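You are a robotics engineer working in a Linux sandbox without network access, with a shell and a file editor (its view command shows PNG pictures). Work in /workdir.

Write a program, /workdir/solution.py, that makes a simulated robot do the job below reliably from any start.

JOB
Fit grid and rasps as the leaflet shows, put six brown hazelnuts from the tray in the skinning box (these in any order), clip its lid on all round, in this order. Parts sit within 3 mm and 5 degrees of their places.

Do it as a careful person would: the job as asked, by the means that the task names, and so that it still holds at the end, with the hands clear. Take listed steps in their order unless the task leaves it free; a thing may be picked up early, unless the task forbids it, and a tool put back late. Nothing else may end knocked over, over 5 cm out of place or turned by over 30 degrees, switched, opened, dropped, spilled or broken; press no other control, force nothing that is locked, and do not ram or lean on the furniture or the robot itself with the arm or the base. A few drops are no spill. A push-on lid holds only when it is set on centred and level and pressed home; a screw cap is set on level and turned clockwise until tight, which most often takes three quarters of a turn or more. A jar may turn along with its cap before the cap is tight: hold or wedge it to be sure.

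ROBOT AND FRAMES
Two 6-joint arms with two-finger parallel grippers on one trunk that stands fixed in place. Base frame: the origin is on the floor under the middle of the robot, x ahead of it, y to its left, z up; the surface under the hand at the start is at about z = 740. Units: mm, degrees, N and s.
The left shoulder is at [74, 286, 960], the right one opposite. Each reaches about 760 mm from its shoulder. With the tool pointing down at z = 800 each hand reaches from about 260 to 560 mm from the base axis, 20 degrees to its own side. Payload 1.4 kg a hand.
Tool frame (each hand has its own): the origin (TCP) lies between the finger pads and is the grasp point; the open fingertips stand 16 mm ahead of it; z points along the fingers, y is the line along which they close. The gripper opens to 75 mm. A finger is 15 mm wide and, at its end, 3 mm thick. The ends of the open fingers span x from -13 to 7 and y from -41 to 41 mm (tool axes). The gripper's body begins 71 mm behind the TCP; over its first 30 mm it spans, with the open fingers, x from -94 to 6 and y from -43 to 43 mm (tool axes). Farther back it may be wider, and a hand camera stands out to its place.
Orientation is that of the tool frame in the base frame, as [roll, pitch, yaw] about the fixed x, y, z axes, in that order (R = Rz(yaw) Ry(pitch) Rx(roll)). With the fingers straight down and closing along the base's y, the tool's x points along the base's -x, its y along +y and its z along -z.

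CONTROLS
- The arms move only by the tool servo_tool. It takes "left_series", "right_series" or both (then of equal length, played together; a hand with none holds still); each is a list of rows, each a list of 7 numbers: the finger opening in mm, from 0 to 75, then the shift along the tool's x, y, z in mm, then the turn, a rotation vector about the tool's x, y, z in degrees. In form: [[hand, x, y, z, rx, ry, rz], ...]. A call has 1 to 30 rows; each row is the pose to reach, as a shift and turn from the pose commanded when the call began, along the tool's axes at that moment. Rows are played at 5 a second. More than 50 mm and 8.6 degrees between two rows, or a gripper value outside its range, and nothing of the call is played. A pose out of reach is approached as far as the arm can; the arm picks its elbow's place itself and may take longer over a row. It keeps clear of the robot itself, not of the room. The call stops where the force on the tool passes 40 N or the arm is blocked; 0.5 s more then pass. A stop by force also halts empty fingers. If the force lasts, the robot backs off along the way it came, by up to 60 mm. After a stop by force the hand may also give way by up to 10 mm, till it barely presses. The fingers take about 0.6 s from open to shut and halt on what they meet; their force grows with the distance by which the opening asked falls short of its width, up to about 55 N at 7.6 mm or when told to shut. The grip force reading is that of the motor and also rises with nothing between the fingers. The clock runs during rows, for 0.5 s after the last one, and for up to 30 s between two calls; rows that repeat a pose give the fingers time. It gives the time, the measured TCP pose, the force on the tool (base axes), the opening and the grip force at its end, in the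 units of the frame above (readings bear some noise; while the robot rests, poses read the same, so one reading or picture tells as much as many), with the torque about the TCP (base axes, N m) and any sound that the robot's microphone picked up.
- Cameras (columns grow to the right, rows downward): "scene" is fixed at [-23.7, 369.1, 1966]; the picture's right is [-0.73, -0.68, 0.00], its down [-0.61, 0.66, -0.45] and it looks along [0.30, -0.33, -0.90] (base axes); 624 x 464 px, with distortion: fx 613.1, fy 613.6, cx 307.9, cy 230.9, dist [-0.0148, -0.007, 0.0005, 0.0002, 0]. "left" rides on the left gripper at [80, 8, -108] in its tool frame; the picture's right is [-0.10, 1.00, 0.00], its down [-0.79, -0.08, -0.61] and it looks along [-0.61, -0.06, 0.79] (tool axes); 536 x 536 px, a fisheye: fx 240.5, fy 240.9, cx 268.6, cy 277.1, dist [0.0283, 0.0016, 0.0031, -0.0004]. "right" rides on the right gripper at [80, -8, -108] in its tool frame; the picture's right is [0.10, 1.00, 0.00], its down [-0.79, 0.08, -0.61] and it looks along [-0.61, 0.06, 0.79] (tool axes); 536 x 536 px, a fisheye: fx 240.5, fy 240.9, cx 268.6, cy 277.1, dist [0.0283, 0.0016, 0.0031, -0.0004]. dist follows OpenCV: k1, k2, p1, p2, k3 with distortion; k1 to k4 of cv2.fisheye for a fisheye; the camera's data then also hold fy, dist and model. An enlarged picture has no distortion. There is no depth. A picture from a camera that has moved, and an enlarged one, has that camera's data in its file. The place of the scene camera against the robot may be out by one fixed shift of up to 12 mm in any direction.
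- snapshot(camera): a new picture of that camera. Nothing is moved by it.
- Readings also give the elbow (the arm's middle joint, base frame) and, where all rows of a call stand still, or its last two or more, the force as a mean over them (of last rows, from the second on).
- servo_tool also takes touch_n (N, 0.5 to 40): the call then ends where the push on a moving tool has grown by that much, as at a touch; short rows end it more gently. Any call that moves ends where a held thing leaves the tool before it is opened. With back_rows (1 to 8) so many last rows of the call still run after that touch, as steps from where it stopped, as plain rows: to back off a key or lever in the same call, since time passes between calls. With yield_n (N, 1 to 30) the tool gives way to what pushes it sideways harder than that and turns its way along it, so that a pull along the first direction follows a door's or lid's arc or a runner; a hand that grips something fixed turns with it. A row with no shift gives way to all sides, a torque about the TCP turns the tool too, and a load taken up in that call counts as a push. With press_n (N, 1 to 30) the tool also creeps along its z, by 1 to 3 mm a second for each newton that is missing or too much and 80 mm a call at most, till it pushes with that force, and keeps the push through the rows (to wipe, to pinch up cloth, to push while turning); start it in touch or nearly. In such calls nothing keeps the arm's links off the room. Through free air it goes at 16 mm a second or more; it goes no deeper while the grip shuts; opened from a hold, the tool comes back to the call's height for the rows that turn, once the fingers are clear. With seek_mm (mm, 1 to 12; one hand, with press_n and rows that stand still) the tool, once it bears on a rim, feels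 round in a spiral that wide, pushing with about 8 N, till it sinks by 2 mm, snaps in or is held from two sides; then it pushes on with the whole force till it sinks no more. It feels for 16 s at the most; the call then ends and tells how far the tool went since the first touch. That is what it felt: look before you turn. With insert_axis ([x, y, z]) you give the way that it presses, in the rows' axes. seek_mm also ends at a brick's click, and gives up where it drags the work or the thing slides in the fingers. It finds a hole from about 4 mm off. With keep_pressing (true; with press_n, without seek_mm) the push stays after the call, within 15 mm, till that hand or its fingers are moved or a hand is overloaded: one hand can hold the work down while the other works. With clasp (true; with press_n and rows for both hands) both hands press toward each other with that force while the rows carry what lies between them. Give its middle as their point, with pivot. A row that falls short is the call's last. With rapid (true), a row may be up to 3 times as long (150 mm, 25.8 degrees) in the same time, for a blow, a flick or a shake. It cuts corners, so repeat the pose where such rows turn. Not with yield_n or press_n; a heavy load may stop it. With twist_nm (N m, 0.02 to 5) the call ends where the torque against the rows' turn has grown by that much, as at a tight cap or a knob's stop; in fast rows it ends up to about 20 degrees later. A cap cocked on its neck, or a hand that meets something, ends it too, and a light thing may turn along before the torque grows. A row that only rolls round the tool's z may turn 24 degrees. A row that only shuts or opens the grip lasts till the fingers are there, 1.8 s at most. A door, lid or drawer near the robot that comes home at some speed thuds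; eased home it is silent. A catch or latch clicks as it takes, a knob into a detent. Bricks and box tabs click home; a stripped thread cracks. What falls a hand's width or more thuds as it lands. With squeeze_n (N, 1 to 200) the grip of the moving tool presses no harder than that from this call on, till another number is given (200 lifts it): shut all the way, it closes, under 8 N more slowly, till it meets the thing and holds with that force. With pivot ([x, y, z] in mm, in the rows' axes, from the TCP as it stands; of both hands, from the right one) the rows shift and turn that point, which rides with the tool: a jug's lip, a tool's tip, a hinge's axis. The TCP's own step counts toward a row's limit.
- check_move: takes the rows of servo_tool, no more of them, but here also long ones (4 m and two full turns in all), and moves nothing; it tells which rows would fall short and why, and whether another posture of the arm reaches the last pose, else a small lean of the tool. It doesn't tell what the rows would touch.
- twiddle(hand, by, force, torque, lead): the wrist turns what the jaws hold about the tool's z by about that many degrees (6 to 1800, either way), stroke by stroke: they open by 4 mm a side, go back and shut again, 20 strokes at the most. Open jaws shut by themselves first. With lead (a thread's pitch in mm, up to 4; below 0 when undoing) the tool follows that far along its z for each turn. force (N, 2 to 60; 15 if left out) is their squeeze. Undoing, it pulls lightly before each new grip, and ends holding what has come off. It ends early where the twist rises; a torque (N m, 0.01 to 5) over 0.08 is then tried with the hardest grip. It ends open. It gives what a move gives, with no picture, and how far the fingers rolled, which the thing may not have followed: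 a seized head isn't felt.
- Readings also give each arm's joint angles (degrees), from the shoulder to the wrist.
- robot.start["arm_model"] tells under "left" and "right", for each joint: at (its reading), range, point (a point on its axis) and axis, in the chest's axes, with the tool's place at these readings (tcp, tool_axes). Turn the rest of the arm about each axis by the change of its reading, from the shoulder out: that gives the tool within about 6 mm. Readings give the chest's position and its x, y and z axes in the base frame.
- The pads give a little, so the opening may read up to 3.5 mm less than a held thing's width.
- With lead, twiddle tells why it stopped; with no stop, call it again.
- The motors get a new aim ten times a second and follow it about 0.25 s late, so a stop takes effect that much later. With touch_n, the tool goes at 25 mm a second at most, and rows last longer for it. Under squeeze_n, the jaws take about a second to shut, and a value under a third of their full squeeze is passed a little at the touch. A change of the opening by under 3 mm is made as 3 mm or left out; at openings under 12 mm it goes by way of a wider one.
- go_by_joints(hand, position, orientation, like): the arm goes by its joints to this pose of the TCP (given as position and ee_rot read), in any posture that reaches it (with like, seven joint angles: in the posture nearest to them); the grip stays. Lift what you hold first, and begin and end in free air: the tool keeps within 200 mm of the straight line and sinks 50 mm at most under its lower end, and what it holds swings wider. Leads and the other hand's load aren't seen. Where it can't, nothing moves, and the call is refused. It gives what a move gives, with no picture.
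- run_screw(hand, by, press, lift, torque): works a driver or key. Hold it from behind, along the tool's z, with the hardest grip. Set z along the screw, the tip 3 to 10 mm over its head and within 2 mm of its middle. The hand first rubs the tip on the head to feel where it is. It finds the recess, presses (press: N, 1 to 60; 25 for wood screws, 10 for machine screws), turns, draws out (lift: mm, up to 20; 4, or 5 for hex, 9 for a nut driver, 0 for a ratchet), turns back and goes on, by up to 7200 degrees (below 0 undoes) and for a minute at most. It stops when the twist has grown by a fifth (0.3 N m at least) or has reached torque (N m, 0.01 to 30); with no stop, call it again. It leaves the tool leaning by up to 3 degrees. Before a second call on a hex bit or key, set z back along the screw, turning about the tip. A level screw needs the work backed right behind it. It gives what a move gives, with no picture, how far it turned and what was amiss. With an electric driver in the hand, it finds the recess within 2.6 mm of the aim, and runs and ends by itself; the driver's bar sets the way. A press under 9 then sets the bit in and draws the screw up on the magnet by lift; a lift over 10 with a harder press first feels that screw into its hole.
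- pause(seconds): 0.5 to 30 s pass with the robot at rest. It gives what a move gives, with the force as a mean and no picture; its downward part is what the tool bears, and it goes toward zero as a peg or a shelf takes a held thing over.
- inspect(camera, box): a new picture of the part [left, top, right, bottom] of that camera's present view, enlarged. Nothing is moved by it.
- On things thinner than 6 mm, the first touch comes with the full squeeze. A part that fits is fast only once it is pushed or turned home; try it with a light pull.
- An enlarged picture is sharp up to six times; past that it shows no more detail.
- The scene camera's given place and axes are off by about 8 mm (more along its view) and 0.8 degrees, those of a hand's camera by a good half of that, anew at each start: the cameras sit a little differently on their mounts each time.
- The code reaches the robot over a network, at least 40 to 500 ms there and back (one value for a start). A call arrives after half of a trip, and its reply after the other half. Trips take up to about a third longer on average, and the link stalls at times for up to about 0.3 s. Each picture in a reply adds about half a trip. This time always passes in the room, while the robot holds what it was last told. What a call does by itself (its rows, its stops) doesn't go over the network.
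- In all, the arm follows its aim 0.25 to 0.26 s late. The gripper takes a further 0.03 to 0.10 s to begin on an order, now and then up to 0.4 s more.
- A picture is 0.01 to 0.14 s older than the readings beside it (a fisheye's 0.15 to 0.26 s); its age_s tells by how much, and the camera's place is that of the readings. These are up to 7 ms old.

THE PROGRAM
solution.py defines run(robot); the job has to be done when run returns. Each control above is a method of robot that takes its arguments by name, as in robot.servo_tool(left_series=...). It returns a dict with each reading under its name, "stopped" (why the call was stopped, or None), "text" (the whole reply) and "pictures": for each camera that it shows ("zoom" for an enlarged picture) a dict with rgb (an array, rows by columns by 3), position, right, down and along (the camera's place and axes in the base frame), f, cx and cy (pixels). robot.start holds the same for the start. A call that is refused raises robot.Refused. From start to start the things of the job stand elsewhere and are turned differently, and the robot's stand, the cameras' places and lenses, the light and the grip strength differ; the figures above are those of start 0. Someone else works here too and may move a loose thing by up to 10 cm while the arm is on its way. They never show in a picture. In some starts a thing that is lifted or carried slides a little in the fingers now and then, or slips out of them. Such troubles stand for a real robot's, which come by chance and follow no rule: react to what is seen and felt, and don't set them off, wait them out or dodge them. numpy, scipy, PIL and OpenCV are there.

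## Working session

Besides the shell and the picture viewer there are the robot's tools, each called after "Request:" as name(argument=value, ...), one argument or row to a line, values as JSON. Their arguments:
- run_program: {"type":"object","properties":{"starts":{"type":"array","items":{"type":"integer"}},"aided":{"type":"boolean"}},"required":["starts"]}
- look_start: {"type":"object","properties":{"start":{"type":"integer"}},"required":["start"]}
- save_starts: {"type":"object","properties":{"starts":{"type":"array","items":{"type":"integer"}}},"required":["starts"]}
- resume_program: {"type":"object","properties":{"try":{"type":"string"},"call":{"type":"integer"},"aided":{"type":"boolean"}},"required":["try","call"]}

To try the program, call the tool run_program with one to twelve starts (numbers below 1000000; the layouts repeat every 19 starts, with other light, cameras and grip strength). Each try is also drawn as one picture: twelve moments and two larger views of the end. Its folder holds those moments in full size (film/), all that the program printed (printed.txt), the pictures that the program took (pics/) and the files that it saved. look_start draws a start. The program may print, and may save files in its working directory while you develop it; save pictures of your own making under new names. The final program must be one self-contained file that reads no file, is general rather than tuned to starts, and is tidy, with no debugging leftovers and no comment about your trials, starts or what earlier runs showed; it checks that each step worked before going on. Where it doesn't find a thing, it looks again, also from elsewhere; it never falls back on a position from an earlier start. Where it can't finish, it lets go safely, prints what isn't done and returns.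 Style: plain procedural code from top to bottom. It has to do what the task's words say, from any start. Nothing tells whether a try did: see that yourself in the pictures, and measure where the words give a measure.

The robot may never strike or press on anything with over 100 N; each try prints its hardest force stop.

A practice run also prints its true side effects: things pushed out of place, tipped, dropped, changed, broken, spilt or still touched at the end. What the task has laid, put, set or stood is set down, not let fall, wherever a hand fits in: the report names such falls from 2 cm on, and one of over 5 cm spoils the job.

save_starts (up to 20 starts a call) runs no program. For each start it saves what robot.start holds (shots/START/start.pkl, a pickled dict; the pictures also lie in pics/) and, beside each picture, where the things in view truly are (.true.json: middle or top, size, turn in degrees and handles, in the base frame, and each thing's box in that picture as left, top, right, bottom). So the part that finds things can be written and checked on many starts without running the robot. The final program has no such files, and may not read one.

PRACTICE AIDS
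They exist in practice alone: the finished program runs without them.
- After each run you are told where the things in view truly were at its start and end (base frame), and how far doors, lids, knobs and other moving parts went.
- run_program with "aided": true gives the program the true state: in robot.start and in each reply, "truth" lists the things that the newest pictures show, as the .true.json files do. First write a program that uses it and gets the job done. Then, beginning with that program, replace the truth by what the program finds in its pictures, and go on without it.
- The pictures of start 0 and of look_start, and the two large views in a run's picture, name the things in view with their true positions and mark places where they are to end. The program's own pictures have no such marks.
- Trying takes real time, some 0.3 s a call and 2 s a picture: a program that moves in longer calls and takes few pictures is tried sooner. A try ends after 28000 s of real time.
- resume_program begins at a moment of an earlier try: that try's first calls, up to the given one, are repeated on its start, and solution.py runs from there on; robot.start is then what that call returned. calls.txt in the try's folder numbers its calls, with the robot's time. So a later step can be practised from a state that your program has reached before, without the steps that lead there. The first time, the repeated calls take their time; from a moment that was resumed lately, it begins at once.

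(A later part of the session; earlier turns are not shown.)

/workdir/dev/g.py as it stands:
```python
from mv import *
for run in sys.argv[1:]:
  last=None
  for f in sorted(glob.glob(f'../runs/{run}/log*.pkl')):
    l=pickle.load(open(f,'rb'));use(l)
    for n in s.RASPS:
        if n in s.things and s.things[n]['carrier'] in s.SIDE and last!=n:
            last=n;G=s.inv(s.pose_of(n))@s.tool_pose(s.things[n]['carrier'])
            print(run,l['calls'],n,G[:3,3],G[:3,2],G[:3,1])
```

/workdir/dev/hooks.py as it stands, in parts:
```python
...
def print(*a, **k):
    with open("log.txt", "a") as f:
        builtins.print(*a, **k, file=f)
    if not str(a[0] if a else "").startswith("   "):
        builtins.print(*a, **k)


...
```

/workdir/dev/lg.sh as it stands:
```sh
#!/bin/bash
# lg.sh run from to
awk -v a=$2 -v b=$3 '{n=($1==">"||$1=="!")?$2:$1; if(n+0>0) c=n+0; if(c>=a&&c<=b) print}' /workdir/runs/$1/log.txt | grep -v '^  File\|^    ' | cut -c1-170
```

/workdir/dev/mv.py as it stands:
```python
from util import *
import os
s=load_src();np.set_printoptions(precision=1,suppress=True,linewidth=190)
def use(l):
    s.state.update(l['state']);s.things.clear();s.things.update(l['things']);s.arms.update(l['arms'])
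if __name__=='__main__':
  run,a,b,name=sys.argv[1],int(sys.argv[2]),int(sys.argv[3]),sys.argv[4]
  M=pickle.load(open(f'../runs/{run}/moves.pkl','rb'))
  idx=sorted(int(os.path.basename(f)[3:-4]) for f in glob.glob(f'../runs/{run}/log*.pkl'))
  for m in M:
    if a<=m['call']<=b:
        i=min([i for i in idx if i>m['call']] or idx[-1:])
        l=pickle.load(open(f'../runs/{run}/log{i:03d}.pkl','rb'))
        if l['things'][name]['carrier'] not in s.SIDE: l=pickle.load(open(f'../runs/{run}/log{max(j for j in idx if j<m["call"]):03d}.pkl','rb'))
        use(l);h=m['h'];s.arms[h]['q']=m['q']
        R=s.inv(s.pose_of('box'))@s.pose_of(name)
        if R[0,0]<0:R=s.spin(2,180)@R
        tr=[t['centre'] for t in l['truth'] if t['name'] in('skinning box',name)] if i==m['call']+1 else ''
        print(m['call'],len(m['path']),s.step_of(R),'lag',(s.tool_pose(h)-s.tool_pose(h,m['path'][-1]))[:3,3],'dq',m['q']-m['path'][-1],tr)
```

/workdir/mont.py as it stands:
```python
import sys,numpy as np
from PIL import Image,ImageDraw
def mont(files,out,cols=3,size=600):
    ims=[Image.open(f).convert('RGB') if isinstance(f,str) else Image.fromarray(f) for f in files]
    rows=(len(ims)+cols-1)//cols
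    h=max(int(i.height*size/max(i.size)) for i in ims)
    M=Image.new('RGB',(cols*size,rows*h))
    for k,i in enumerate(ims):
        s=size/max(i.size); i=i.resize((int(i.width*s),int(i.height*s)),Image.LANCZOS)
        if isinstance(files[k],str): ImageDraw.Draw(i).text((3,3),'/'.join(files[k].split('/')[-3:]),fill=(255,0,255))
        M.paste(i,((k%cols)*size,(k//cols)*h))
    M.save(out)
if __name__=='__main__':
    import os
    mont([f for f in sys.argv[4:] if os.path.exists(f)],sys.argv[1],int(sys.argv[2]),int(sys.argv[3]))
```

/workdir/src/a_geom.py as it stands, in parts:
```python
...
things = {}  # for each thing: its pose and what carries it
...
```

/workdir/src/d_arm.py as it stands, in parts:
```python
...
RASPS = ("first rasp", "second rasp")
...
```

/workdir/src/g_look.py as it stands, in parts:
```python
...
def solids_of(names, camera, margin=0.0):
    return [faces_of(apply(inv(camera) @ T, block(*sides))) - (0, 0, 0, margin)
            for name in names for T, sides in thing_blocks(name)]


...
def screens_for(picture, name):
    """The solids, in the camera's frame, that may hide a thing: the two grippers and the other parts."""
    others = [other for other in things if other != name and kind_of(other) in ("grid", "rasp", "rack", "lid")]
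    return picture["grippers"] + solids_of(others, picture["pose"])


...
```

Request:
run_program(
  starts=[1,3,4,8,11,18],
  aided=true,
)

```text
start 1: the program ran to its end; ended at 250 s after 153 calls; force stops 0; side effects: none; picture: runs/016_start1/film.png
truly, at the start (base frame, mm): skinning box middle [485.0, 71.0, 775.0], turned -88.0 degrees; grid middle [296.0, 96.0, 764.0], turned -172.0 degrees; rasp plate middle [482.0, -102.0, 776.0], turned -90.0 degrees; rasp plate middle [482.0, -162.0, 776.0], turned -90.0 degrees; brown hazelnut middle [306.0, -121.0, 749.0], turned -59.0 degrees; skinning box inside top [485.0, 71.0, 755.0], turned -88.0 degrees; brown hazelnut middle [280.0, -182.0, 749.0], turned 20.0 degrees; brown hazelnut middle [309.0, -160.0, 749.0], turned 132.0 degrees; brown hazelnut middle [337.0, -179.0, 749.0], turned 155.0 degrees; brown hazelnut middle [339.0, -141.0, 749.0], turned -96.0 degrees; brown hazelnut middle [274.0, -99.0, 749.0], turned 128.0 degrees; skinning box lid middle [389.0, 319.0, 757.0], turned 118.0 degrees; tray middle [305.0, -142.0, 748.0], turned -85.0 degrees; burnt hazelnut middle [272.0, -141.0, 749.0], turned -177.0 degrees; burnt hazelnut middle [333.0, -99.0, 749.0], turned -112.0 degrees; skinning box back clip middle [325.0, 284.0, 746.0], turned to 0.0 degrees (shut 0.0, open 90.0)
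truly, at the end (base frame, mm): skinning box middle [414.0, 54.0, 775.0], turned -57.0 degrees; grid middle [414.0, 53.0, 768.0], turned 123.0 degrees; rasp plate middle [448.0, 4.0, 772.0], turned -57.0 degrees; rasp plate middle [381.0, 104.0, 772.0], turned 123.0 degrees; brown hazelnut middle [306.0, -121.0, 749.0], turned -59.0 degrees; skinning box inside top [414.0, 54.0, 755.0], turned -57.0 degrees; brown hazelnut middle [280.0, -182.0, 749.0], turned 20.0 degrees; brown hazelnut middle [309.0, -160.0, 749.0], turned 132.0 degrees; brown hazelnut middle [337.0, -179.0, 749.0], turned 155.0 degrees; brown hazelnut middle [339.0, -141.0, 749.0], turned -96.0 degrees; brown hazelnut middle [274.0, -99.0, 749.0], turned 128.0 degrees; skinning box lid middle [389.0, 319.0, 757.0], turned 118.0 degrees; skinning box left clip middle [439.0, 229.0, 746.0], turned to 0.0 degrees (shut 0.0, open 90.0); burnt hazelnut middle [333.0, -99.0, 749.0], turned -112.0 degrees; skinning box back clip middle [325.0, 284.0, 746.0], turned to 0.0 degrees (shut 0.0, open 90.0); skinning box right clip middle [340.0, 410.0, 746.0], turned to 0.0 degrees (shut 0.0, open 90.0)
truly, parts that move: skinning box back clip turns from 0 (shut) to 90 (open) degrees: 0 at the start, 0 to 0 on the way, 0 at the end; skinning box left clip turns from 0 (shut) to 90 (open) degrees: 0 at the start, 0 to 0 on the way, 0 at the end; skinning box front clip turns from 0 (shut) to 90 (open) degrees: 0 at the start, 0 to 0 on the way, 0 at the end; skinning box right clip turns from 0 (shut) to 90 (open) degrees: 0 at the start, 0 to 0 on the way, 0 at the end
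== calibrated 49
== grid 76
== near 76
== rasp1 107
art(RASPS[1])), ("nuts", fill_box), ("lid", fit_lid), ("clips", clip_lid)]
                                                                                                                               ~~~~~~~~^^^^^^^^^^
  File "solution.py", line 1227, in fit_part
    require(is_seated(name), f"the {name} isn't seated")
    ~~~~~~~^^^^^^^^^^^^^^^^^^^^^^^^^^^^^^^^^^^^^^^^^^^^^
  File "solution.py", line 654, in require
    raise RuntimeError(complaint)
RuntimeError: the second rasp isn't seated

start 3: the program ran to its end; ended at 23 s after 17 calls; force stops 0; side effects: none; picture: runs/016_start3/film.png
truly, at the start (base frame, mm): skinning box middle [578.0, -32.0, 775.0], turned -82.0 degrees; grid middle [415.0, 7.0, 764.0], turned 3.0 degrees; rasp plate middle [643.0, -199.0, 768.0], turned 2.0 degrees; rasp plate middle [622.0, -336.0, 749.0], turned 119.0 degrees; brown hazelnut middle [428.0, -211.0, 749.0], turned -44.0 degrees; skinning box inside top [578.0, -32.0, 755.0], turned -82.0 degrees; brown hazelnut middle [358.0, -178.0, 749.0], turned 92.0 degrees; brown hazelnut middle [385.0, -155.0, 749.0], turned -41.0 degrees; brown hazelnut middle [411.0, -130.0, 749.0], turned -152.0 degrees; brown hazelnut middle [355.0, -141.0, 749.0], turned -17.0 degrees; brown hazelnut middle [393.0, -194.0, 749.0], turned 129.0 degrees; skinning box lid middle [528.0, 199.0, 757.0], turned -119.0 degrees; burnt hazelnut middle [369.0, -219.0, 749.0], turned 76.0 degrees; tray middle [392.0, -173.0, 748.0], turned 103.0 degrees; burnt hazelnut middle [424.0, -169.0, 749.0], turned 11.0 degrees; skinning box right clip middle [479.0, 108.0, 746.0], turned to 0.0 degrees (shut 0.0, open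 90.0)
truly, at the end (base frame, mm): skinning box middle [578.0, -32.0, 775.0], turned -82.0 degrees; grid middle [415.0, 7.0, 764.0], turned 3.0 degrees; rasp plate middle [643.0, -199.0, 768.0], turned 2.0 degrees; rasp plate middle [622.0, -336.0, 749.0], turned 119.0 degrees; brown hazelnut middle [428.0, -211.0, 749.0], turned -44.0 degrees; skinning box inside top [578.0, -32.0, 755.0], turned -82.0 degrees; brown hazelnut middle [358.0, -178.0, 749.0], turned 92.0 degrees; brown hazelnut middle [385.0, -155.0, 749.0], turned -41.0 degrees; brown hazelnut middle [411.0, -130.0, 749.0], turned -152.0 degrees; brown hazelnut middle [355.0, -141.0, 749.0], turned -17.0 degrees; brown hazelnut middle [393.0, -194.0, 749.0], turned 129.0 degrees; skinning box lid middle [528.0, 199.0, 757.0], turned -119.0 degrees; burnt hazelnut middle [369.0, -219.0, 749.0], turned 76.0 degrees; plate rack middle [585.0, -245.0, 759.0], turned -90.0 degrees; burnt hazelnut middle [424.0, -169.0, 749.0], turned 11.0 degrees; tray middle [392.0, -173.0, 748.0], turned 103.0 degrees
truly, parts that move: skinning box right clip turns from 0 (shut) to 90 (open) degrees: 0 at the start, 0 to 0 on the way, 0 at the end; skinning box front clip turns from 0 (shut) to 90 (open) degrees: 0 at the start, 0 to 0 on the way, 0 at the end; skinning box left clip turns from 0 (shut) to 90 (open) degrees: 0 at the start, 0 to 0 on the way, 0 at the end; skinning box back clip turns from 0 (shut) to 90 (open) degrees: 0 at the start, 0 to 0 on the way, 0 at the end
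Traceback (most recent call last):
  File "solution.py", line 1595, in run
    setup(robot)
    ~~~~~^^^^^^^
  File "solution.py", line 1576, in setup
    truth_locate(LISTS)
    ~~~~~~~~~~~~^^^^^^^
  File "solution.py", line 1551, in truth_locate
    L = [t for t in seen if t["name"] == "leaflet"][0]
        ~~~~~~~~~~~~~~~~~~~~~~~~~~~~~~~~~~~~~~~~~~~^^^
IndexError: list index out of range

start 4: the program ran to its end; ended at 23 s after 17 calls; force stops 0; side effects: none; picture: runs/016_start4/film.png
truly, at the start (base frame, mm): skinning box middle [583.0, -22.0, 775.0], turned -87.0 degrees; grid middle [388.0, 24.0, 764.0], turned 58.0 degrees; rasp plate middle [561.0, -183.0, 776.0], turned -112.0 degrees; rasp plate middle [631.0, -283.0, 768.0], turned 8.0 degrees; brown hazelnut middle [399.0, -219.0, 749.0], turned 126.0 degrees; skinning box inside top [583.0, -22.0, 755.0], turned -87.0 degrees; brown hazelnut middle [425.0, -239.0, 749.0], turned 150.0 degrees; brown hazelnut middle [369.0, -237.0, 749.0], turned 15.0 degrees; brown hazelnut middle [400.0, -179.0, 749.0], turned -64.0 degrees; brown hazelnut middle [370.0, -154.0, 749.0], turned 123.0 degrees; brown hazelnut middle [430.0, -202.0, 749.0], turned -101.0 degrees; skinning box lid middle [462.0, 262.0, 757.0], turned 42.0 degrees; skinning box back clip middle [412.0, 316.0, 746.0], turned to 0.0 degrees (shut 0.0, open 90.0); skinning box left clip middle [385.0, 192.0, 746.0], turned to 0.0 degrees (shut 0.0, open 90.0); skinning box right clip middle [538.0, 331.0, 746.0], turned to 0.0 degrees (shut 0.0, open 90.0); skinning box front clip middle [511.0, 207.0, 746.0], turned to 0.0 degrees (shut 0.0, open 90.0)
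truly, at the end (base frame, mm): skinning box middle [583.0, -22.0, 775.0], turned -87.0 degrees; grid middle [388.0, 24.0, 764.0], turned 58.0 degrees; rasp plate middle [561.0, -183.0, 776.0], turned -112.0 degrees; rasp plate middle [631.0, -283.0, 768.0], turned 8.0 degrees; brown hazelnut middle [399.0, -219.0, 749.0], turned 126.0 degrees; skinning box inside top [583.0, -22.0, 755.0], turned -87.0 degrees; brown hazelnut middle [425.0, -239.0, 749.0], turned 150.0 degrees; brown hazelnut middle [369.0, -237.0, 749.0], turned 15.0 degrees; brown hazelnut middle [400.0, -179.0, 749.0], turned -64.0 degrees; brown hazelnut middle [370.0, -154.0, 749.0], turned 123.0 degrees; brown hazelnut middle [430.0, -202.0, 749.0], turned -101.0 degrees; skinning box lid middle [462.0, 262.0, 757.0], turned 42.0 degrees; plate rack middle [549.0, -212.0, 759.0], turned -112.0 degrees; tray middle [396.0, -200.0, 748.0], turned -91.0 degrees; burnt hazelnut middle [364.0, -196.0, 749.0], turned 178.0 degrees; burnt hazelnut middle [429.0, -160.0, 749.0], turned -117.0 degrees
truly, parts that move: skinning box back clip turns from 0 (shut) to 90 (open) degrees: 0 at the start, 0 to 0 on the way, 0 at the end; skinning box left clip turns from 0 (shut) to 90 (open) degrees: 0 at the start, 0 to 0 on the way, 0 at the end; skinning box right clip turns from 0 (shut) to 90 (open) degrees: 0 at the start, 0 to 0 on the way, 0 at the end; skinning box front clip turns from 0 (shut) to 90 (open) degrees: 0 at the start, 0 to 0 on the way, 0 at the end
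Traceback (most recent call last):
  File "solution.py", line 1595, in run
    setup(robot)
    ~~~~~^^^^^^^
  File "solution.py", line 1576, in setup
    truth_locate(LISTS)
    ~~~~~~~~~~~~^^^^^^^
  File "solution.py", line 1551, in truth_locate
    L = [t for t in seen if t["name"] == "leaflet"][0]
        ~~~~~~~~~~~~~~~~~~~~~~~~~~~~~~~~~~~~~~~~~~~^^^
IndexError: list index out of range

start 8: the program ran to its end; ended at 582 s after 296 calls; force stops 0; side effects: none; picture: runs/016_start8/film.png
truly, at the start (base frame, mm): skinning box middle [463.0, -83.0, 775.0], turned 74.0 degrees; grid middle [288.0, -99.0, 764.0], turned -105.0 degrees; rasp plate middle [465.0, -223.0, 768.0], turned -81.0 degrees; rasp plate middle [474.0, -330.0, 776.0], turned -88.0 degrees; brown hazelnut middle [270.0, -264.0, 749.0], turned 125.0 degrees; skinning box inside top [463.0, -83.0, 755.0], turned 74.0 degrees; brown hazelnut middle [333.0, -309.0, 749.0], turned -99.0 degrees; brown hazelnut middle [329.0, -346.0, 749.0], turned 152.0 degrees; brown hazelnut middle [302.0, -287.0, 749.0], turned -62.0 degrees; brown hazelnut middle [272.0, -346.0, 749.0], turned 17.0 degrees; brown hazelnut middle [302.0, -327.0, 749.0], turned 129.0 degrees; skinning box lid middle [328.0, 214.0, 757.0], turned -120.0 degrees; burnt hazelnut middle [266.0, -305.0, 749.0], turned -180.0 degrees; tray middle [299.0, -308.0, 748.0], turned -88.0 degrees; burnt hazelnut middle [330.0, -267.0, 749.0], turned -115.0 degrees; skinning box right clip middle [277.0, 124.0, 746.0], turned to 0.0 degrees (shut 0.0, open 90.0)
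truly, at the end (base frame, mm): skinning box middle [445.0, -87.0, 775.0], turned 148.0 degrees; grid middle [445.0, -86.0, 768.0], turned -32.0 degrees; rasp plate middle [496.0, -118.0, 772.0], turned -31.0 degrees; rasp plate middle [394.0, -56.0, 772.0], turned 148.0 degrees; brown hazelnut middle [419.0, -118.0, 762.0], turned 16.0 degrees; skinning box inside top [445.0, -87.0, 755.0], turned 148.0 degrees; brown hazelnut middle [430.0, -103.0, 762.0], turned -138.0 degrees; brown hazelnut middle [458.0, -47.0, 762.0], turned 156.0 degrees; brown hazelnut middle [458.0, -123.0, 762.0], turned -158.0 degrees; brown hazelnut middle [457.0, -105.0, 762.0], turned -179.0 degrees; skinning box lid middle [445.0, -87.0, 822.0], turned -32.0 degrees; burnt hazelnut middle [266.0, -305.0, 749.0], turned 180.0 degrees; tray middle [298.0, -307.0, 748.0], turned -89.0 degrees; burnt hazelnut middle [330.0, -267.0, 749.0], turned -115.0 degrees; plate rack middle [474.0, -302.0, 759.0], turned -88.0 degrees; skinning box front clip middle [412.0, -139.0, 800.0], turned to 90.0 degrees (shut 0.0, open 90.0)
truly, parts that move: skinning box right clip turns from 0 (shut) to 90 (open) degrees: 0 at the start, 0 to 90 on the way, 90 at the end; skinning box back clip turns from 0 (shut) to 90 (open) degrees: 0 at the start, 0 to 90 on the way, 90 at the end; skinning box front clip turns from 0 (shut) to 90 (open) degrees: 0 at the start, 0 to 90 on the way, 90 at the end; skinning box left clip turns from 0 (shut) to 90 (open) degrees: 0 at the start, 0 to 90 on the way, 90 at the end
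== calibrated 49
== grid 75
== near 75
== rasp1 102
== rasp2 130
inside [6, 6] 6 burnt 2
== nuts 225
== lid 249
== clips 293

start 11: the program ran to its end; ended at 24 s after 17 calls; force stops 0; side effects: none; picture: runs/016_start11/film.png
truly, at the start (base frame, mm): skinning box middle [531.0, 155.0, 775.0], turned -69.0 degrees; grid middle [373.0, 156.0, 764.0], turned -92.0 degrees; rasp plate middle [592.0, -6.0, 756.0], turned -94.0 degrees; rasp plate middle [576.0, -136.0, 776.0], turned -94.0 degrees; brown hazelnut middle [419.0, -107.0, 749.0], turned 118.0 degrees; skinning box inside top [531.0, 155.0, 755.0], turned -69.0 degrees; brown hazelnut middle [387.0, -121.0, 749.0], turned 7.0 degrees; brown hazelnut middle [399.0, -39.0, 749.0], turned 115.0 degrees; brown hazelnut middle [426.0, -67.0, 749.0], turned -72.0 degrees; brown hazelnut middle [453.0, -95.0, 749.0], turned -109.0 degrees; brown hazelnut middle [443.0, -131.0, 749.0], turned 142.0 degrees; skinning box lid middle [551.0, 380.0, 757.0], turned -81.0 degrees; burnt hazelnut middle [388.0, -79.0, 749.0], turned 170.0 degrees; tray middle [419.0, -88.0, 748.0], turned -98.0 degrees; burnt hazelnut middle [457.0, -53.0, 749.0], turned -125.0 degrees; plate rack middle [578.0, -108.0, 759.0], turned -94.0 degrees
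truly, at the end (base frame, mm): skinning box middle [531.0, 155.0, 775.0], turned -69.0 degrees; grid middle [373.0, 156.0, 764.0], turned -92.0 degrees; rasp plate middle [592.0, -6.0, 756.0], turned -94.0 degrees; rasp plate middle [576.0, -136.0, 776.0], turned -94.0 degrees; brown hazelnut middle [419.0, -107.0, 749.0], turned 118.0 degrees; skinning box inside top [531.0, 155.0, 755.0], turned -69.0 degrees; brown hazelnut middle [387.0, -121.0, 749.0], turned 7.0 degrees; brown hazelnut middle [399.0, -39.0, 749.0], turned 115.0 degrees; brown hazelnut middle [426.0, -67.0, 749.0], turned -72.0 degrees; brown hazelnut middle [453.0, -95.0, 749.0], turned -109.0 degrees; brown hazelnut middle [443.0, -131.0, 749.0], turned 142.0 degrees; skinning box lid middle [551.0, 380.0, 757.0], turned -81.0 degrees; skinning box front clip middle [478.0, 369.0, 746.0], turned to 0.0 degrees (shut 0.0, open 90.0); skinning box left clip middle [535.0, 482.0, 746.0], turned to 0.0 degrees (shut 0.0, open 90.0); tray middle [419.0, -88.0, 748.0], turned -98.0 degrees; plate rack middle [578.0, -108.0, 759.0], turned -94.0 degrees
truly, parts that move: skinning box front clip turns from 0 (shut) to 90 (open) degrees: 0 at the start, 0 to 0 on the way, 0 at the end; skinning box right clip turns from 0 (shut) to 90 (open) degrees: 0 at the start, 0 to 0 on the way, 0 at the end; skinning box left clip turns from 0 (shut) to 90 (open) degrees: 0 at the start, 0 to 0 on the way, 0 at the end; skinning box back clip turns from 0 (shut) to 90 (open) degrees: 0 at the start, 0 to 0 on the way, 0 at the end
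Traceback (most recent call last):
  File "solution.py", line 1595, in run
    setup(robot)
    ~~~~~^^^^^^^
  File "solution.py", line 1576, in setup
    truth_locate(LISTS)
    ~~~~~~~~~~~~^^^^^^^
  File "solution.py", line 1551, in truth_locate
    L = [t for t in seen if t["name"] == "leaflet"][0]
        ~~~~~~~~~~~~~~~~~~~~~~~~~~~~~~~~~~~~~~~~~~~^^^
IndexError: list index out of range

start 18: the program ran to its end; ended at 25 s after 17 calls; force stops 0; side effects: none; picture: runs/016_start18/film.png
truly, at the start (base frame, mm): skinning box middle [554.0, -36.0, 775.0], turned -90.0 degrees; grid middle [407.0, -19.0, 764.0], turned -111.0 degrees; rasp plate middle [571.0, -193.0, 776.0], turned -90.0 degrees; rasp plate middle [630.0, -314.0, 752.0], turned -27.0 degrees; brown hazelnut middle [370.0, -191.0, 749.0], turned 122.0 degrees; skinning box inside top [554.0, -36.0, 755.0], turned -90.0 degrees; brown hazelnut middle [398.0, -255.0, 749.0], turned 125.0 degrees; brown hazelnut middle [368.0, -273.0, 749.0], turned 14.0 degrees; brown hazelnut middle [430.0, -239.0, 749.0], turned -102.0 degrees; brown hazelnut middle [424.0, -276.0, 749.0], turned 149.0 degrees; brown hazelnut middle [400.0, -215.0, 749.0], turned -65.0 degrees; skinning box lid middle [466.0, 176.0, 757.0], turned -157.0 degrees; burnt hazelnut middle [364.0, -232.0, 749.0], turned 177.0 degrees; tray middle [396.0, -236.0, 748.0], turned -91.0 degrees; burnt hazelnut middle [429.0, -197.0, 749.0], turned -118.0 degrees; skinning box front clip middle [437.0, 244.0, 746.0], turned to 0.0 degrees (shut 0.0, open 90.0)
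truly, at the end (base frame, mm): skinning box middle [554.0, -36.0, 775.0], turned -90.0 degrees; grid middle [407.0, -19.0, 764.0], turned -111.0 degrees; rasp plate middle [571.0, -193.0, 776.0], turned -90.0 degrees; rasp plate middle [630.0, -314.0, 752.0], turned -27.0 degrees; brown hazelnut middle [370.0, -191.0, 749.0], turned 122.0 degrees; skinning box inside top [554.0, -36.0, 755.0], turned -90.0 degrees; brown hazelnut middle [398.0, -255.0, 749.0], turned 125.0 degrees; brown hazelnut middle [368.0, -273.0, 749.0], turned 14.0 degrees; brown hazelnut middle [430.0, -239.0, 749.0], turned -102.0 degrees; brown hazelnut middle [424.0, -276.0, 749.0], turned 149.0 degrees; brown hazelnut middle [400.0, -215.0, 749.0], turned -65.0 degrees; skinning box lid middle [466.0, 176.0, 757.0], turned -157.0 degrees; tray middle [396.0, -236.0, 748.0], turned -91.0 degrees; burnt hazelnut middle [429.0, -197.0, 749.0], turned -118.0 degrees; burnt hazelnut middle [364.0, -232.0, 749.0], turned 177.0 degrees; plate rack middle [571.0, -225.0, 759.0], turned -90.0 degrees
truly, parts that move: skinning box front clip turns from 0 (shut) to 90 (open) degrees: 0 at the start, 0 to 0 on the way, 0 at the end; skinning box right clip turns from 0 (shut) to 90 (open) degrees: 0 at the start, 0 to 0 on the way, 0 at the end; skinning box back clip turns from 0 (shut) to 90 (open) degrees: 0 at the start, 0 to 0 on the way, 0 at the end; skinning box left clip turns from 0 (shut) to 90 (open) degrees: 0 at the start, 0 to 0 on the way, 0 at the end
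Traceback (most recent call last):
  File "solution.py", line 1595, in run
    setup(robot)
    ~~~~~^^^^^^^
  File "solution.py", line 1576, in setup
    truth_locate(LISTS)
    ~~~~~~~~~~~~^^^^^^^
  File "solution.py", line 1551, in truth_locate
    L = [t for t in seen if t["name"] == "leaflet"][0]
        ~~~~~~~~~~~~~~~~~~~~~~~~~~~~~~~~~~~~~~~~~~~^^^
IndexError: list index out of range
```

View /workdir/runs/016_start8/film.png

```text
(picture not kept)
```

```bash
cd /workdir; dev/lg.sh 016_start1 138 160; echo; dev/lg.sh 016_start8 225 296 | cut -c1-100
```

```text
   138 r second rasp: ok 1.00/49 s0 0.0 0.0 0.0 0.0 -0.0 0.0
   138 r box: ok 0.89/147 s1 0.5 0.4 0.2 -0.0 0.0 -0.1
   > 139 r miss 0.8 0.2 1.0 gap 3.0 [-69.6   0.9  75. ]
   140 r second rasp: ok 1.00/49 s0 0.0 0.0 0.0 0.0 -0.0 -0.0
   140 r box: ok 0.92/146 s1 0.6 0.5 0.2 0.0 -0.0 -0.0
   > 141 r miss 0.3 -0.3 0.1 gap 3.0 [-69.6   0.   64.1]
   142 r second rasp: ok 1.00/49 s0 0.0 0.0 -0.0 -0.0 -0.0 -0.0
   142 r box: ok 0.86/153 s2 0.9 0.1 0.3 0.0 -0.0 -0.1
   > 143 r miss -0.2 -0.4 -3.6 gap 3.0 [-69.8  -0.5  48.4]
   144 r second rasp: ok 0.98/48 s0 0.1 -0.0 -0.0 -0.0 -0.0 0.0
   144 r box: ok 0.90/156 s1 0.0 0.5 0.1 0.1 0.1 -0.0
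   > 145 r miss -0.4 0.2 -0.8 gap 3.0 [-70.1  -0.2  27.1]
   146 r second rasp: NO 0.90/43 s70 -0.0 -0.0 0.0 -0.0 0.0 -0.0
   146 r second rasp: ok 0.88/45 s2 4.5 0.8 0.9 1.2 -5.0 0.5
   146 r box: ok 0.83/140 s2 -0.4 0.1 -0.3 0.1 0.1 0.1
   > 147 r miss 0.9 -1.1 12.6 gap 3.0 [-67.6   0.6  16.3]
   > 149 r miss -0.5 0.5 0.8 gap 3.0 [-66.1  -1.5   6.4]
   > 151 r miss -0.9 -0.3 -1.0 gap 17.0
   152 r box: ok 0.93/177 s4 2.2 -0.7 0.1 -0.1 -0.1 0.1
   152 r second rasp: ok 0.93/50 s12 0.7 1.6 -1.2 0.8 -2.4 -0.5
art(RASPS[1])), ("nuts", fill_box), ("lid", fit_lid), ("clips", clip_lid)]
RuntimeError: the second rasp isn't seated


   227 r lid: ok 1.00/92 s1 0.6 -2.0 0.5 -0.2 -0.0 0.3
   > 228 r miss 1.0 0.3 0.6 gap 38.0
   229 r lid: ok 0.98/83 s0 -0.1 -0.1 0.0 -0.1 -0.0 -0.0
   > 230 r miss 0.5 0.2 -0.8 gap 38.0
   > 232 r miss -1.9 -3.6 -7.8 gap 13.3 [243.6 211.8  11.8]
   233 r lid: ok 0.99/67 s1 -0.9 0.4 -0.3 -0.1 -0.2 -0.2
   235 r lid: ok 0.96/67 s0 0.1 0.0 0.0 -0.0 -0.0 -0.1
   235 r box: ok 0.97/88 s4 -1.7 -1.0 -0.1 0.0 0.0 -0.2
   237 r lid: ok 0.99/66 s0 0.0 -0.0 -0.0 -0.0 0.0 0.0
   237 r box: NO 0.00/0 s-1 0.0 0.0 0.0 -0.0 -0.0 0.0
   237 r box: NO 0.00/0 s-1 0.0 0.0 0.0 -0.0 -0.0 0.0
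   > 238 r miss -0.9 -1.7 -2.9 gap 13.3 [-2.1  0.5 82.1]
   239 r lid: ok 0.99/66 s0 -0.1 -0.0 -0.0 -0.0 0.0 -0.0
   239 r box: NO 0.00/0 s-1 -0.0 0.0 0.0 0.0 -0.0 -0.0
   239 r box: NO 0.00/0 s-1 -0.0 0.0 0.0 0.0 -0.0 -0.0
   > 240 r miss -1.6 -1.4 -2.6 gap 13.3 [-2.   1.3 73.4]
   241 r lid: ok 0.97/66 s0 0.0 -0.0 -0.0 0.0 0.0 -0.0
   241 r box: NO 0.00/0 s-1 0.0 0.0 0.0 0.0 -0.0 0.0
   241 r box: NO 0.00/0 s-1 0.0 0.0 0.0 0.0 -0.0 0.0
   > 242 r miss -0.4 -0.7 1.5 gap 13.3 [-0.8  0.2 66.5]
   ! 244 None heard: snap
   > 246 r miss 0.4 -0.1 0.3 gap 13.3 [-1.2 -0.6 65.6]
   > 248 r miss 0.9 0.7 -1.1 gap 33.1
   249 r lid: ok 0.99/87 s2 2.3 0.0 -0.6 -0.1 0.0 -0.2
   T box [464, -85, 775] 75.0 0; grid [465, -84, 768] -106.0 0; rasp plate [448, -143, 772] -105.0 0
== lid 249
   251 r lid: ok 0.99/84 s1 1.0 0.0 -0.6 -0.0 -0.2 0.0
   > 252 r miss 0.1 0.6 1.3 gap 53.1
   > 254 r miss 0.4 0.1 -0.1 gap 52.8
   255 r lid: ok 0.95/77 s2 1.6 0.3 0.6 0.1 -0.1 -0.1
   257 r lid: ok 0.88/76 s1 -0.3 0.3 0.1 -0.0 -0.0 -0.3
   > 258 r miss 0.4 0.1 -0.0 gap 52.8
   > 260 r miss -0.3 -0.1 -0.4 gap 52.8
   261 r lid: ok 0.94/78 s3 -1.1 -1.8 0.3 -0.2 0.0 0.3
   265 l lid: ok 0.99/86 s2 0.3 -0.4 0.1 0.1 -0.1 -0.1
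   > 266 l miss -0.7 -0.4 1.4 gap 53.9
   > 268 l miss 0.3 -0.0 -0.8 gap 52.8
   269 l lid: ok 0.85/70 s8 3.7 -1.1 -0.4 -0.0 -0.1 -0.0
   274 r lid: ok 0.94/85 s1 0.7 0.7 -0.5 0.0 -0.1 -0.2
   > 275 r miss 0.5 0.6 0.2 gap 74.8
   276 r lid: ok 0.94/79 s1 0.3 0.2 -0.1 0.1 -0.1 -0.1
   > 277 r miss -1.8 0.6 -2.0 gap 74.8
   > 278 r miss 1.1 0.5 1.2 gap 74.8
   > 279 r miss 0.1 0.2 -0.2 gap 74.8
   > 281 r miss -0.4 -2.3 0.8 gap 59.2
   > 282 r miss 0.3 -0.5 0.0 gap 59.2
   > 284 r miss -0.4 -0.6 -0.3 gap 73.1
   285 r lid: ok 0.97/87 s1 2.3 -3.7 0.1 -0.1 0.0 -1.7
   285 r box: ok 1.00/13 s8 -1.3 -1.8 0.2 -0.1 0.1 0.2
   289 l lid: ok 0.94/67 s1 -0.4 -0.2 0.6 -0.1 0.1 0.0
   > 290 l miss -0.3 0.1 0.9 gap 52.8
   > 292 l miss 0.3 1.6 -3.1 gap 53.1
   293 l lid: ok 0.65/42 s16 0.2 -2.5 -0.2 0.4 -0.1 0.1
   T box [445, -87, 775] 148.0 0; grid [445, -86, 768] -32.0 0; rasp plate [496, -118, 772] -31.0 0;
== clips 293
```

```bash
cd /workdir; rm v/*; python3 mont.py v/a.png 4 420 runs/016_start1/o{140,144,146,152}.jpg; cd dev; python3 mv.py 016_start1 139 151 'second rasp'; python3 g.py 016_start1 016_start8; python3 - <<'EOF'
from mv import *
for i in (142,144,146,152):
    l=pickle.load(open(f'../runs/016_start1/log{i}.pkl','rb'))
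    print(i,[(t['name'][:5],t['centre'],t['yaw'],t['tilt']) for t in l['truth'] if t['name'] in('rasp plate','skinning box')])
EOF
```

```text
139 4 [-69.6   0.9  75.    0.2  -0.1   0.2] lag [ 0.4 -0.3  2.3] dq [ 0.   0.  -0.6  0.5 -0.3  0.3] [[414.0, 56.0, 775.0]]
141 5 [-69.6   0.   64.1  -0.    0.    0.1] lag [-0.2 -1.2 -2. ] dq [-0.   0.4 -0.5  0.5 -0.2  0.3] [[414.0, 56.0, 775.0]]
143 5 [-69.8  -0.5  48.4  -0.2  -0.   -0. ] lag [-0.9 -0.8 -4.7] dq [ 0.   0.4  0.2 -0.1 -0.1  0.1] [[414.0, 56.0, 775.0]]
145 8 [-70.1  -0.2  27.1  -0.   -0.2  -0. ] lag [-0.   0.1  1.7] dq [ 0.1 -0.1 -0.2  0.3 -0.4 -0.1] [[414.0, 56.0, 775.0]]
147 10 [-72.5  -0.5  15.6  -0.5   4.   -0.1] lag [ 0.8 -0.6 14.8] dq [ 0.3 -1.6 -0.8  1.9 -1.5  0.1] 
148 10 [-70.   -2.5   4.7  -0.9   2.6   0.2] lag [ 4.1 11.8 14.8] dq [ 0.3 -1.2 -0.7 -1.   1.1  0. ] 
149 2 [-70.9  -2.7   5.6  -0.9   2.8   0.1] lag [-0.9  0.2  0. ] dq [ 0.1  0.1 -0.2  0.3  0.1 -0.1] 
150 2 [-71.7  -2.8   5.5  -0.9   2.8   0.2] lag [-1.5  0.8 -0. ] dq [ 0.2  0.   0.   0.1  0.1 -0.1] 
151 7 [-64.9  -3.   54.   -1.    2.8   0. ] lag [-2.5 -0.3 -4.8] dq [ 0.2  0.3  0.5 -0.2 -0.1 -0.4] [[414.0, 56.0, 775.0]]
016_start1 89 first rasp [11.8  0.6 54.3] [ 0.3  0.  -0.9] [-0.  1.  0.]
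016_start1 133 second rasp [16.7  0.2 54.6] [-0.1 -0.  -1. ] [ 0.  1. -0.]
016_start8 84 first rasp [12.9 -0.4 55. ] [ 0.2 -0.  -1. ] [-0.  1. -0.]
016_start8 111 second rasp [18.6  0.5 51.3] [-0.6  0.  -0.8] [-0. -1.  0.]
142 [('skinn', [414.0, 56.0, 775.0], -57.0, 0), ('rasp ', [448.0, 6.0, 772.0], -57.0, 0), ('rasp ', [382.0, 107.0, 831.0], 123.0, 0)]
144 [('skinn', [414.0, 56.0, 775.0], -57.0, 0), ('rasp ', [448.0, 6.0, 772.0], -57.0, 0), ('rasp ', [381.0, 106.0, 816.0], 123.0, 0)]
146 [('skinn', [414.0, 56.0, 775.0], -57.0, 0), ('rasp ', [448.0, 6.0, 772.0], -57.0, 0), ('rasp ', [382.0, 106.0, 795.0], 123.0, 0)]
152 [('skinn', [414.0, 54.0, 775.0], -57.0, 0), ('rasp ', [448.0, 4.0, 772.0], -57.0, 0), ('rasp ', [381.0, 104.0, 772.0], 123.0, 0)]
```

View /workdir/v/a.png

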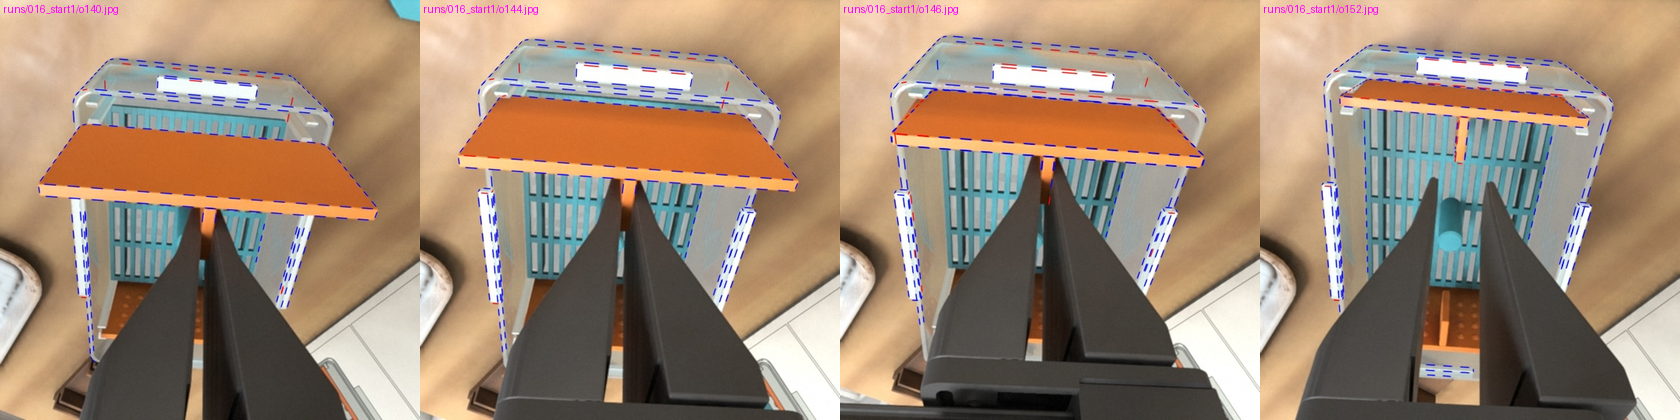

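```bash
cd /workdir; python3 - <<'EOF'
p='src/g_look.py';t=open(p).read()
t=t.replace('''    return picture["grippers"] + solids_of(others, picture["pose"])
''','''    box = solids_of(things.keys() & {"box"}, picture["pose"], 2.0) if name in RASPS else []
    return picture["grippers"] + solids_of(others, picture["pose"]) + box
''')
open(p,'w').write(t)
EOF
rm v/*; ls runs/016_start11/; python3 mont.py v/a.png 3 536 $(ls runs/016_start11/o0*.jpg | tail -6)
```

```text
calls.txt
film
film.png
log.txt
log001.pkl
log002.pkl
log005.pkl
log007.pkl
log009.pkl
log012.pkl
log014.pkl
log016.pkl
moves.pkl
o001.jpg
o002.jpg
o005.jpg
o007.jpg
o009.jpg
o012.jpg
o014.jpg
o016.jpg
pics
printed.txt
s017_end.jpg
solution.py
```

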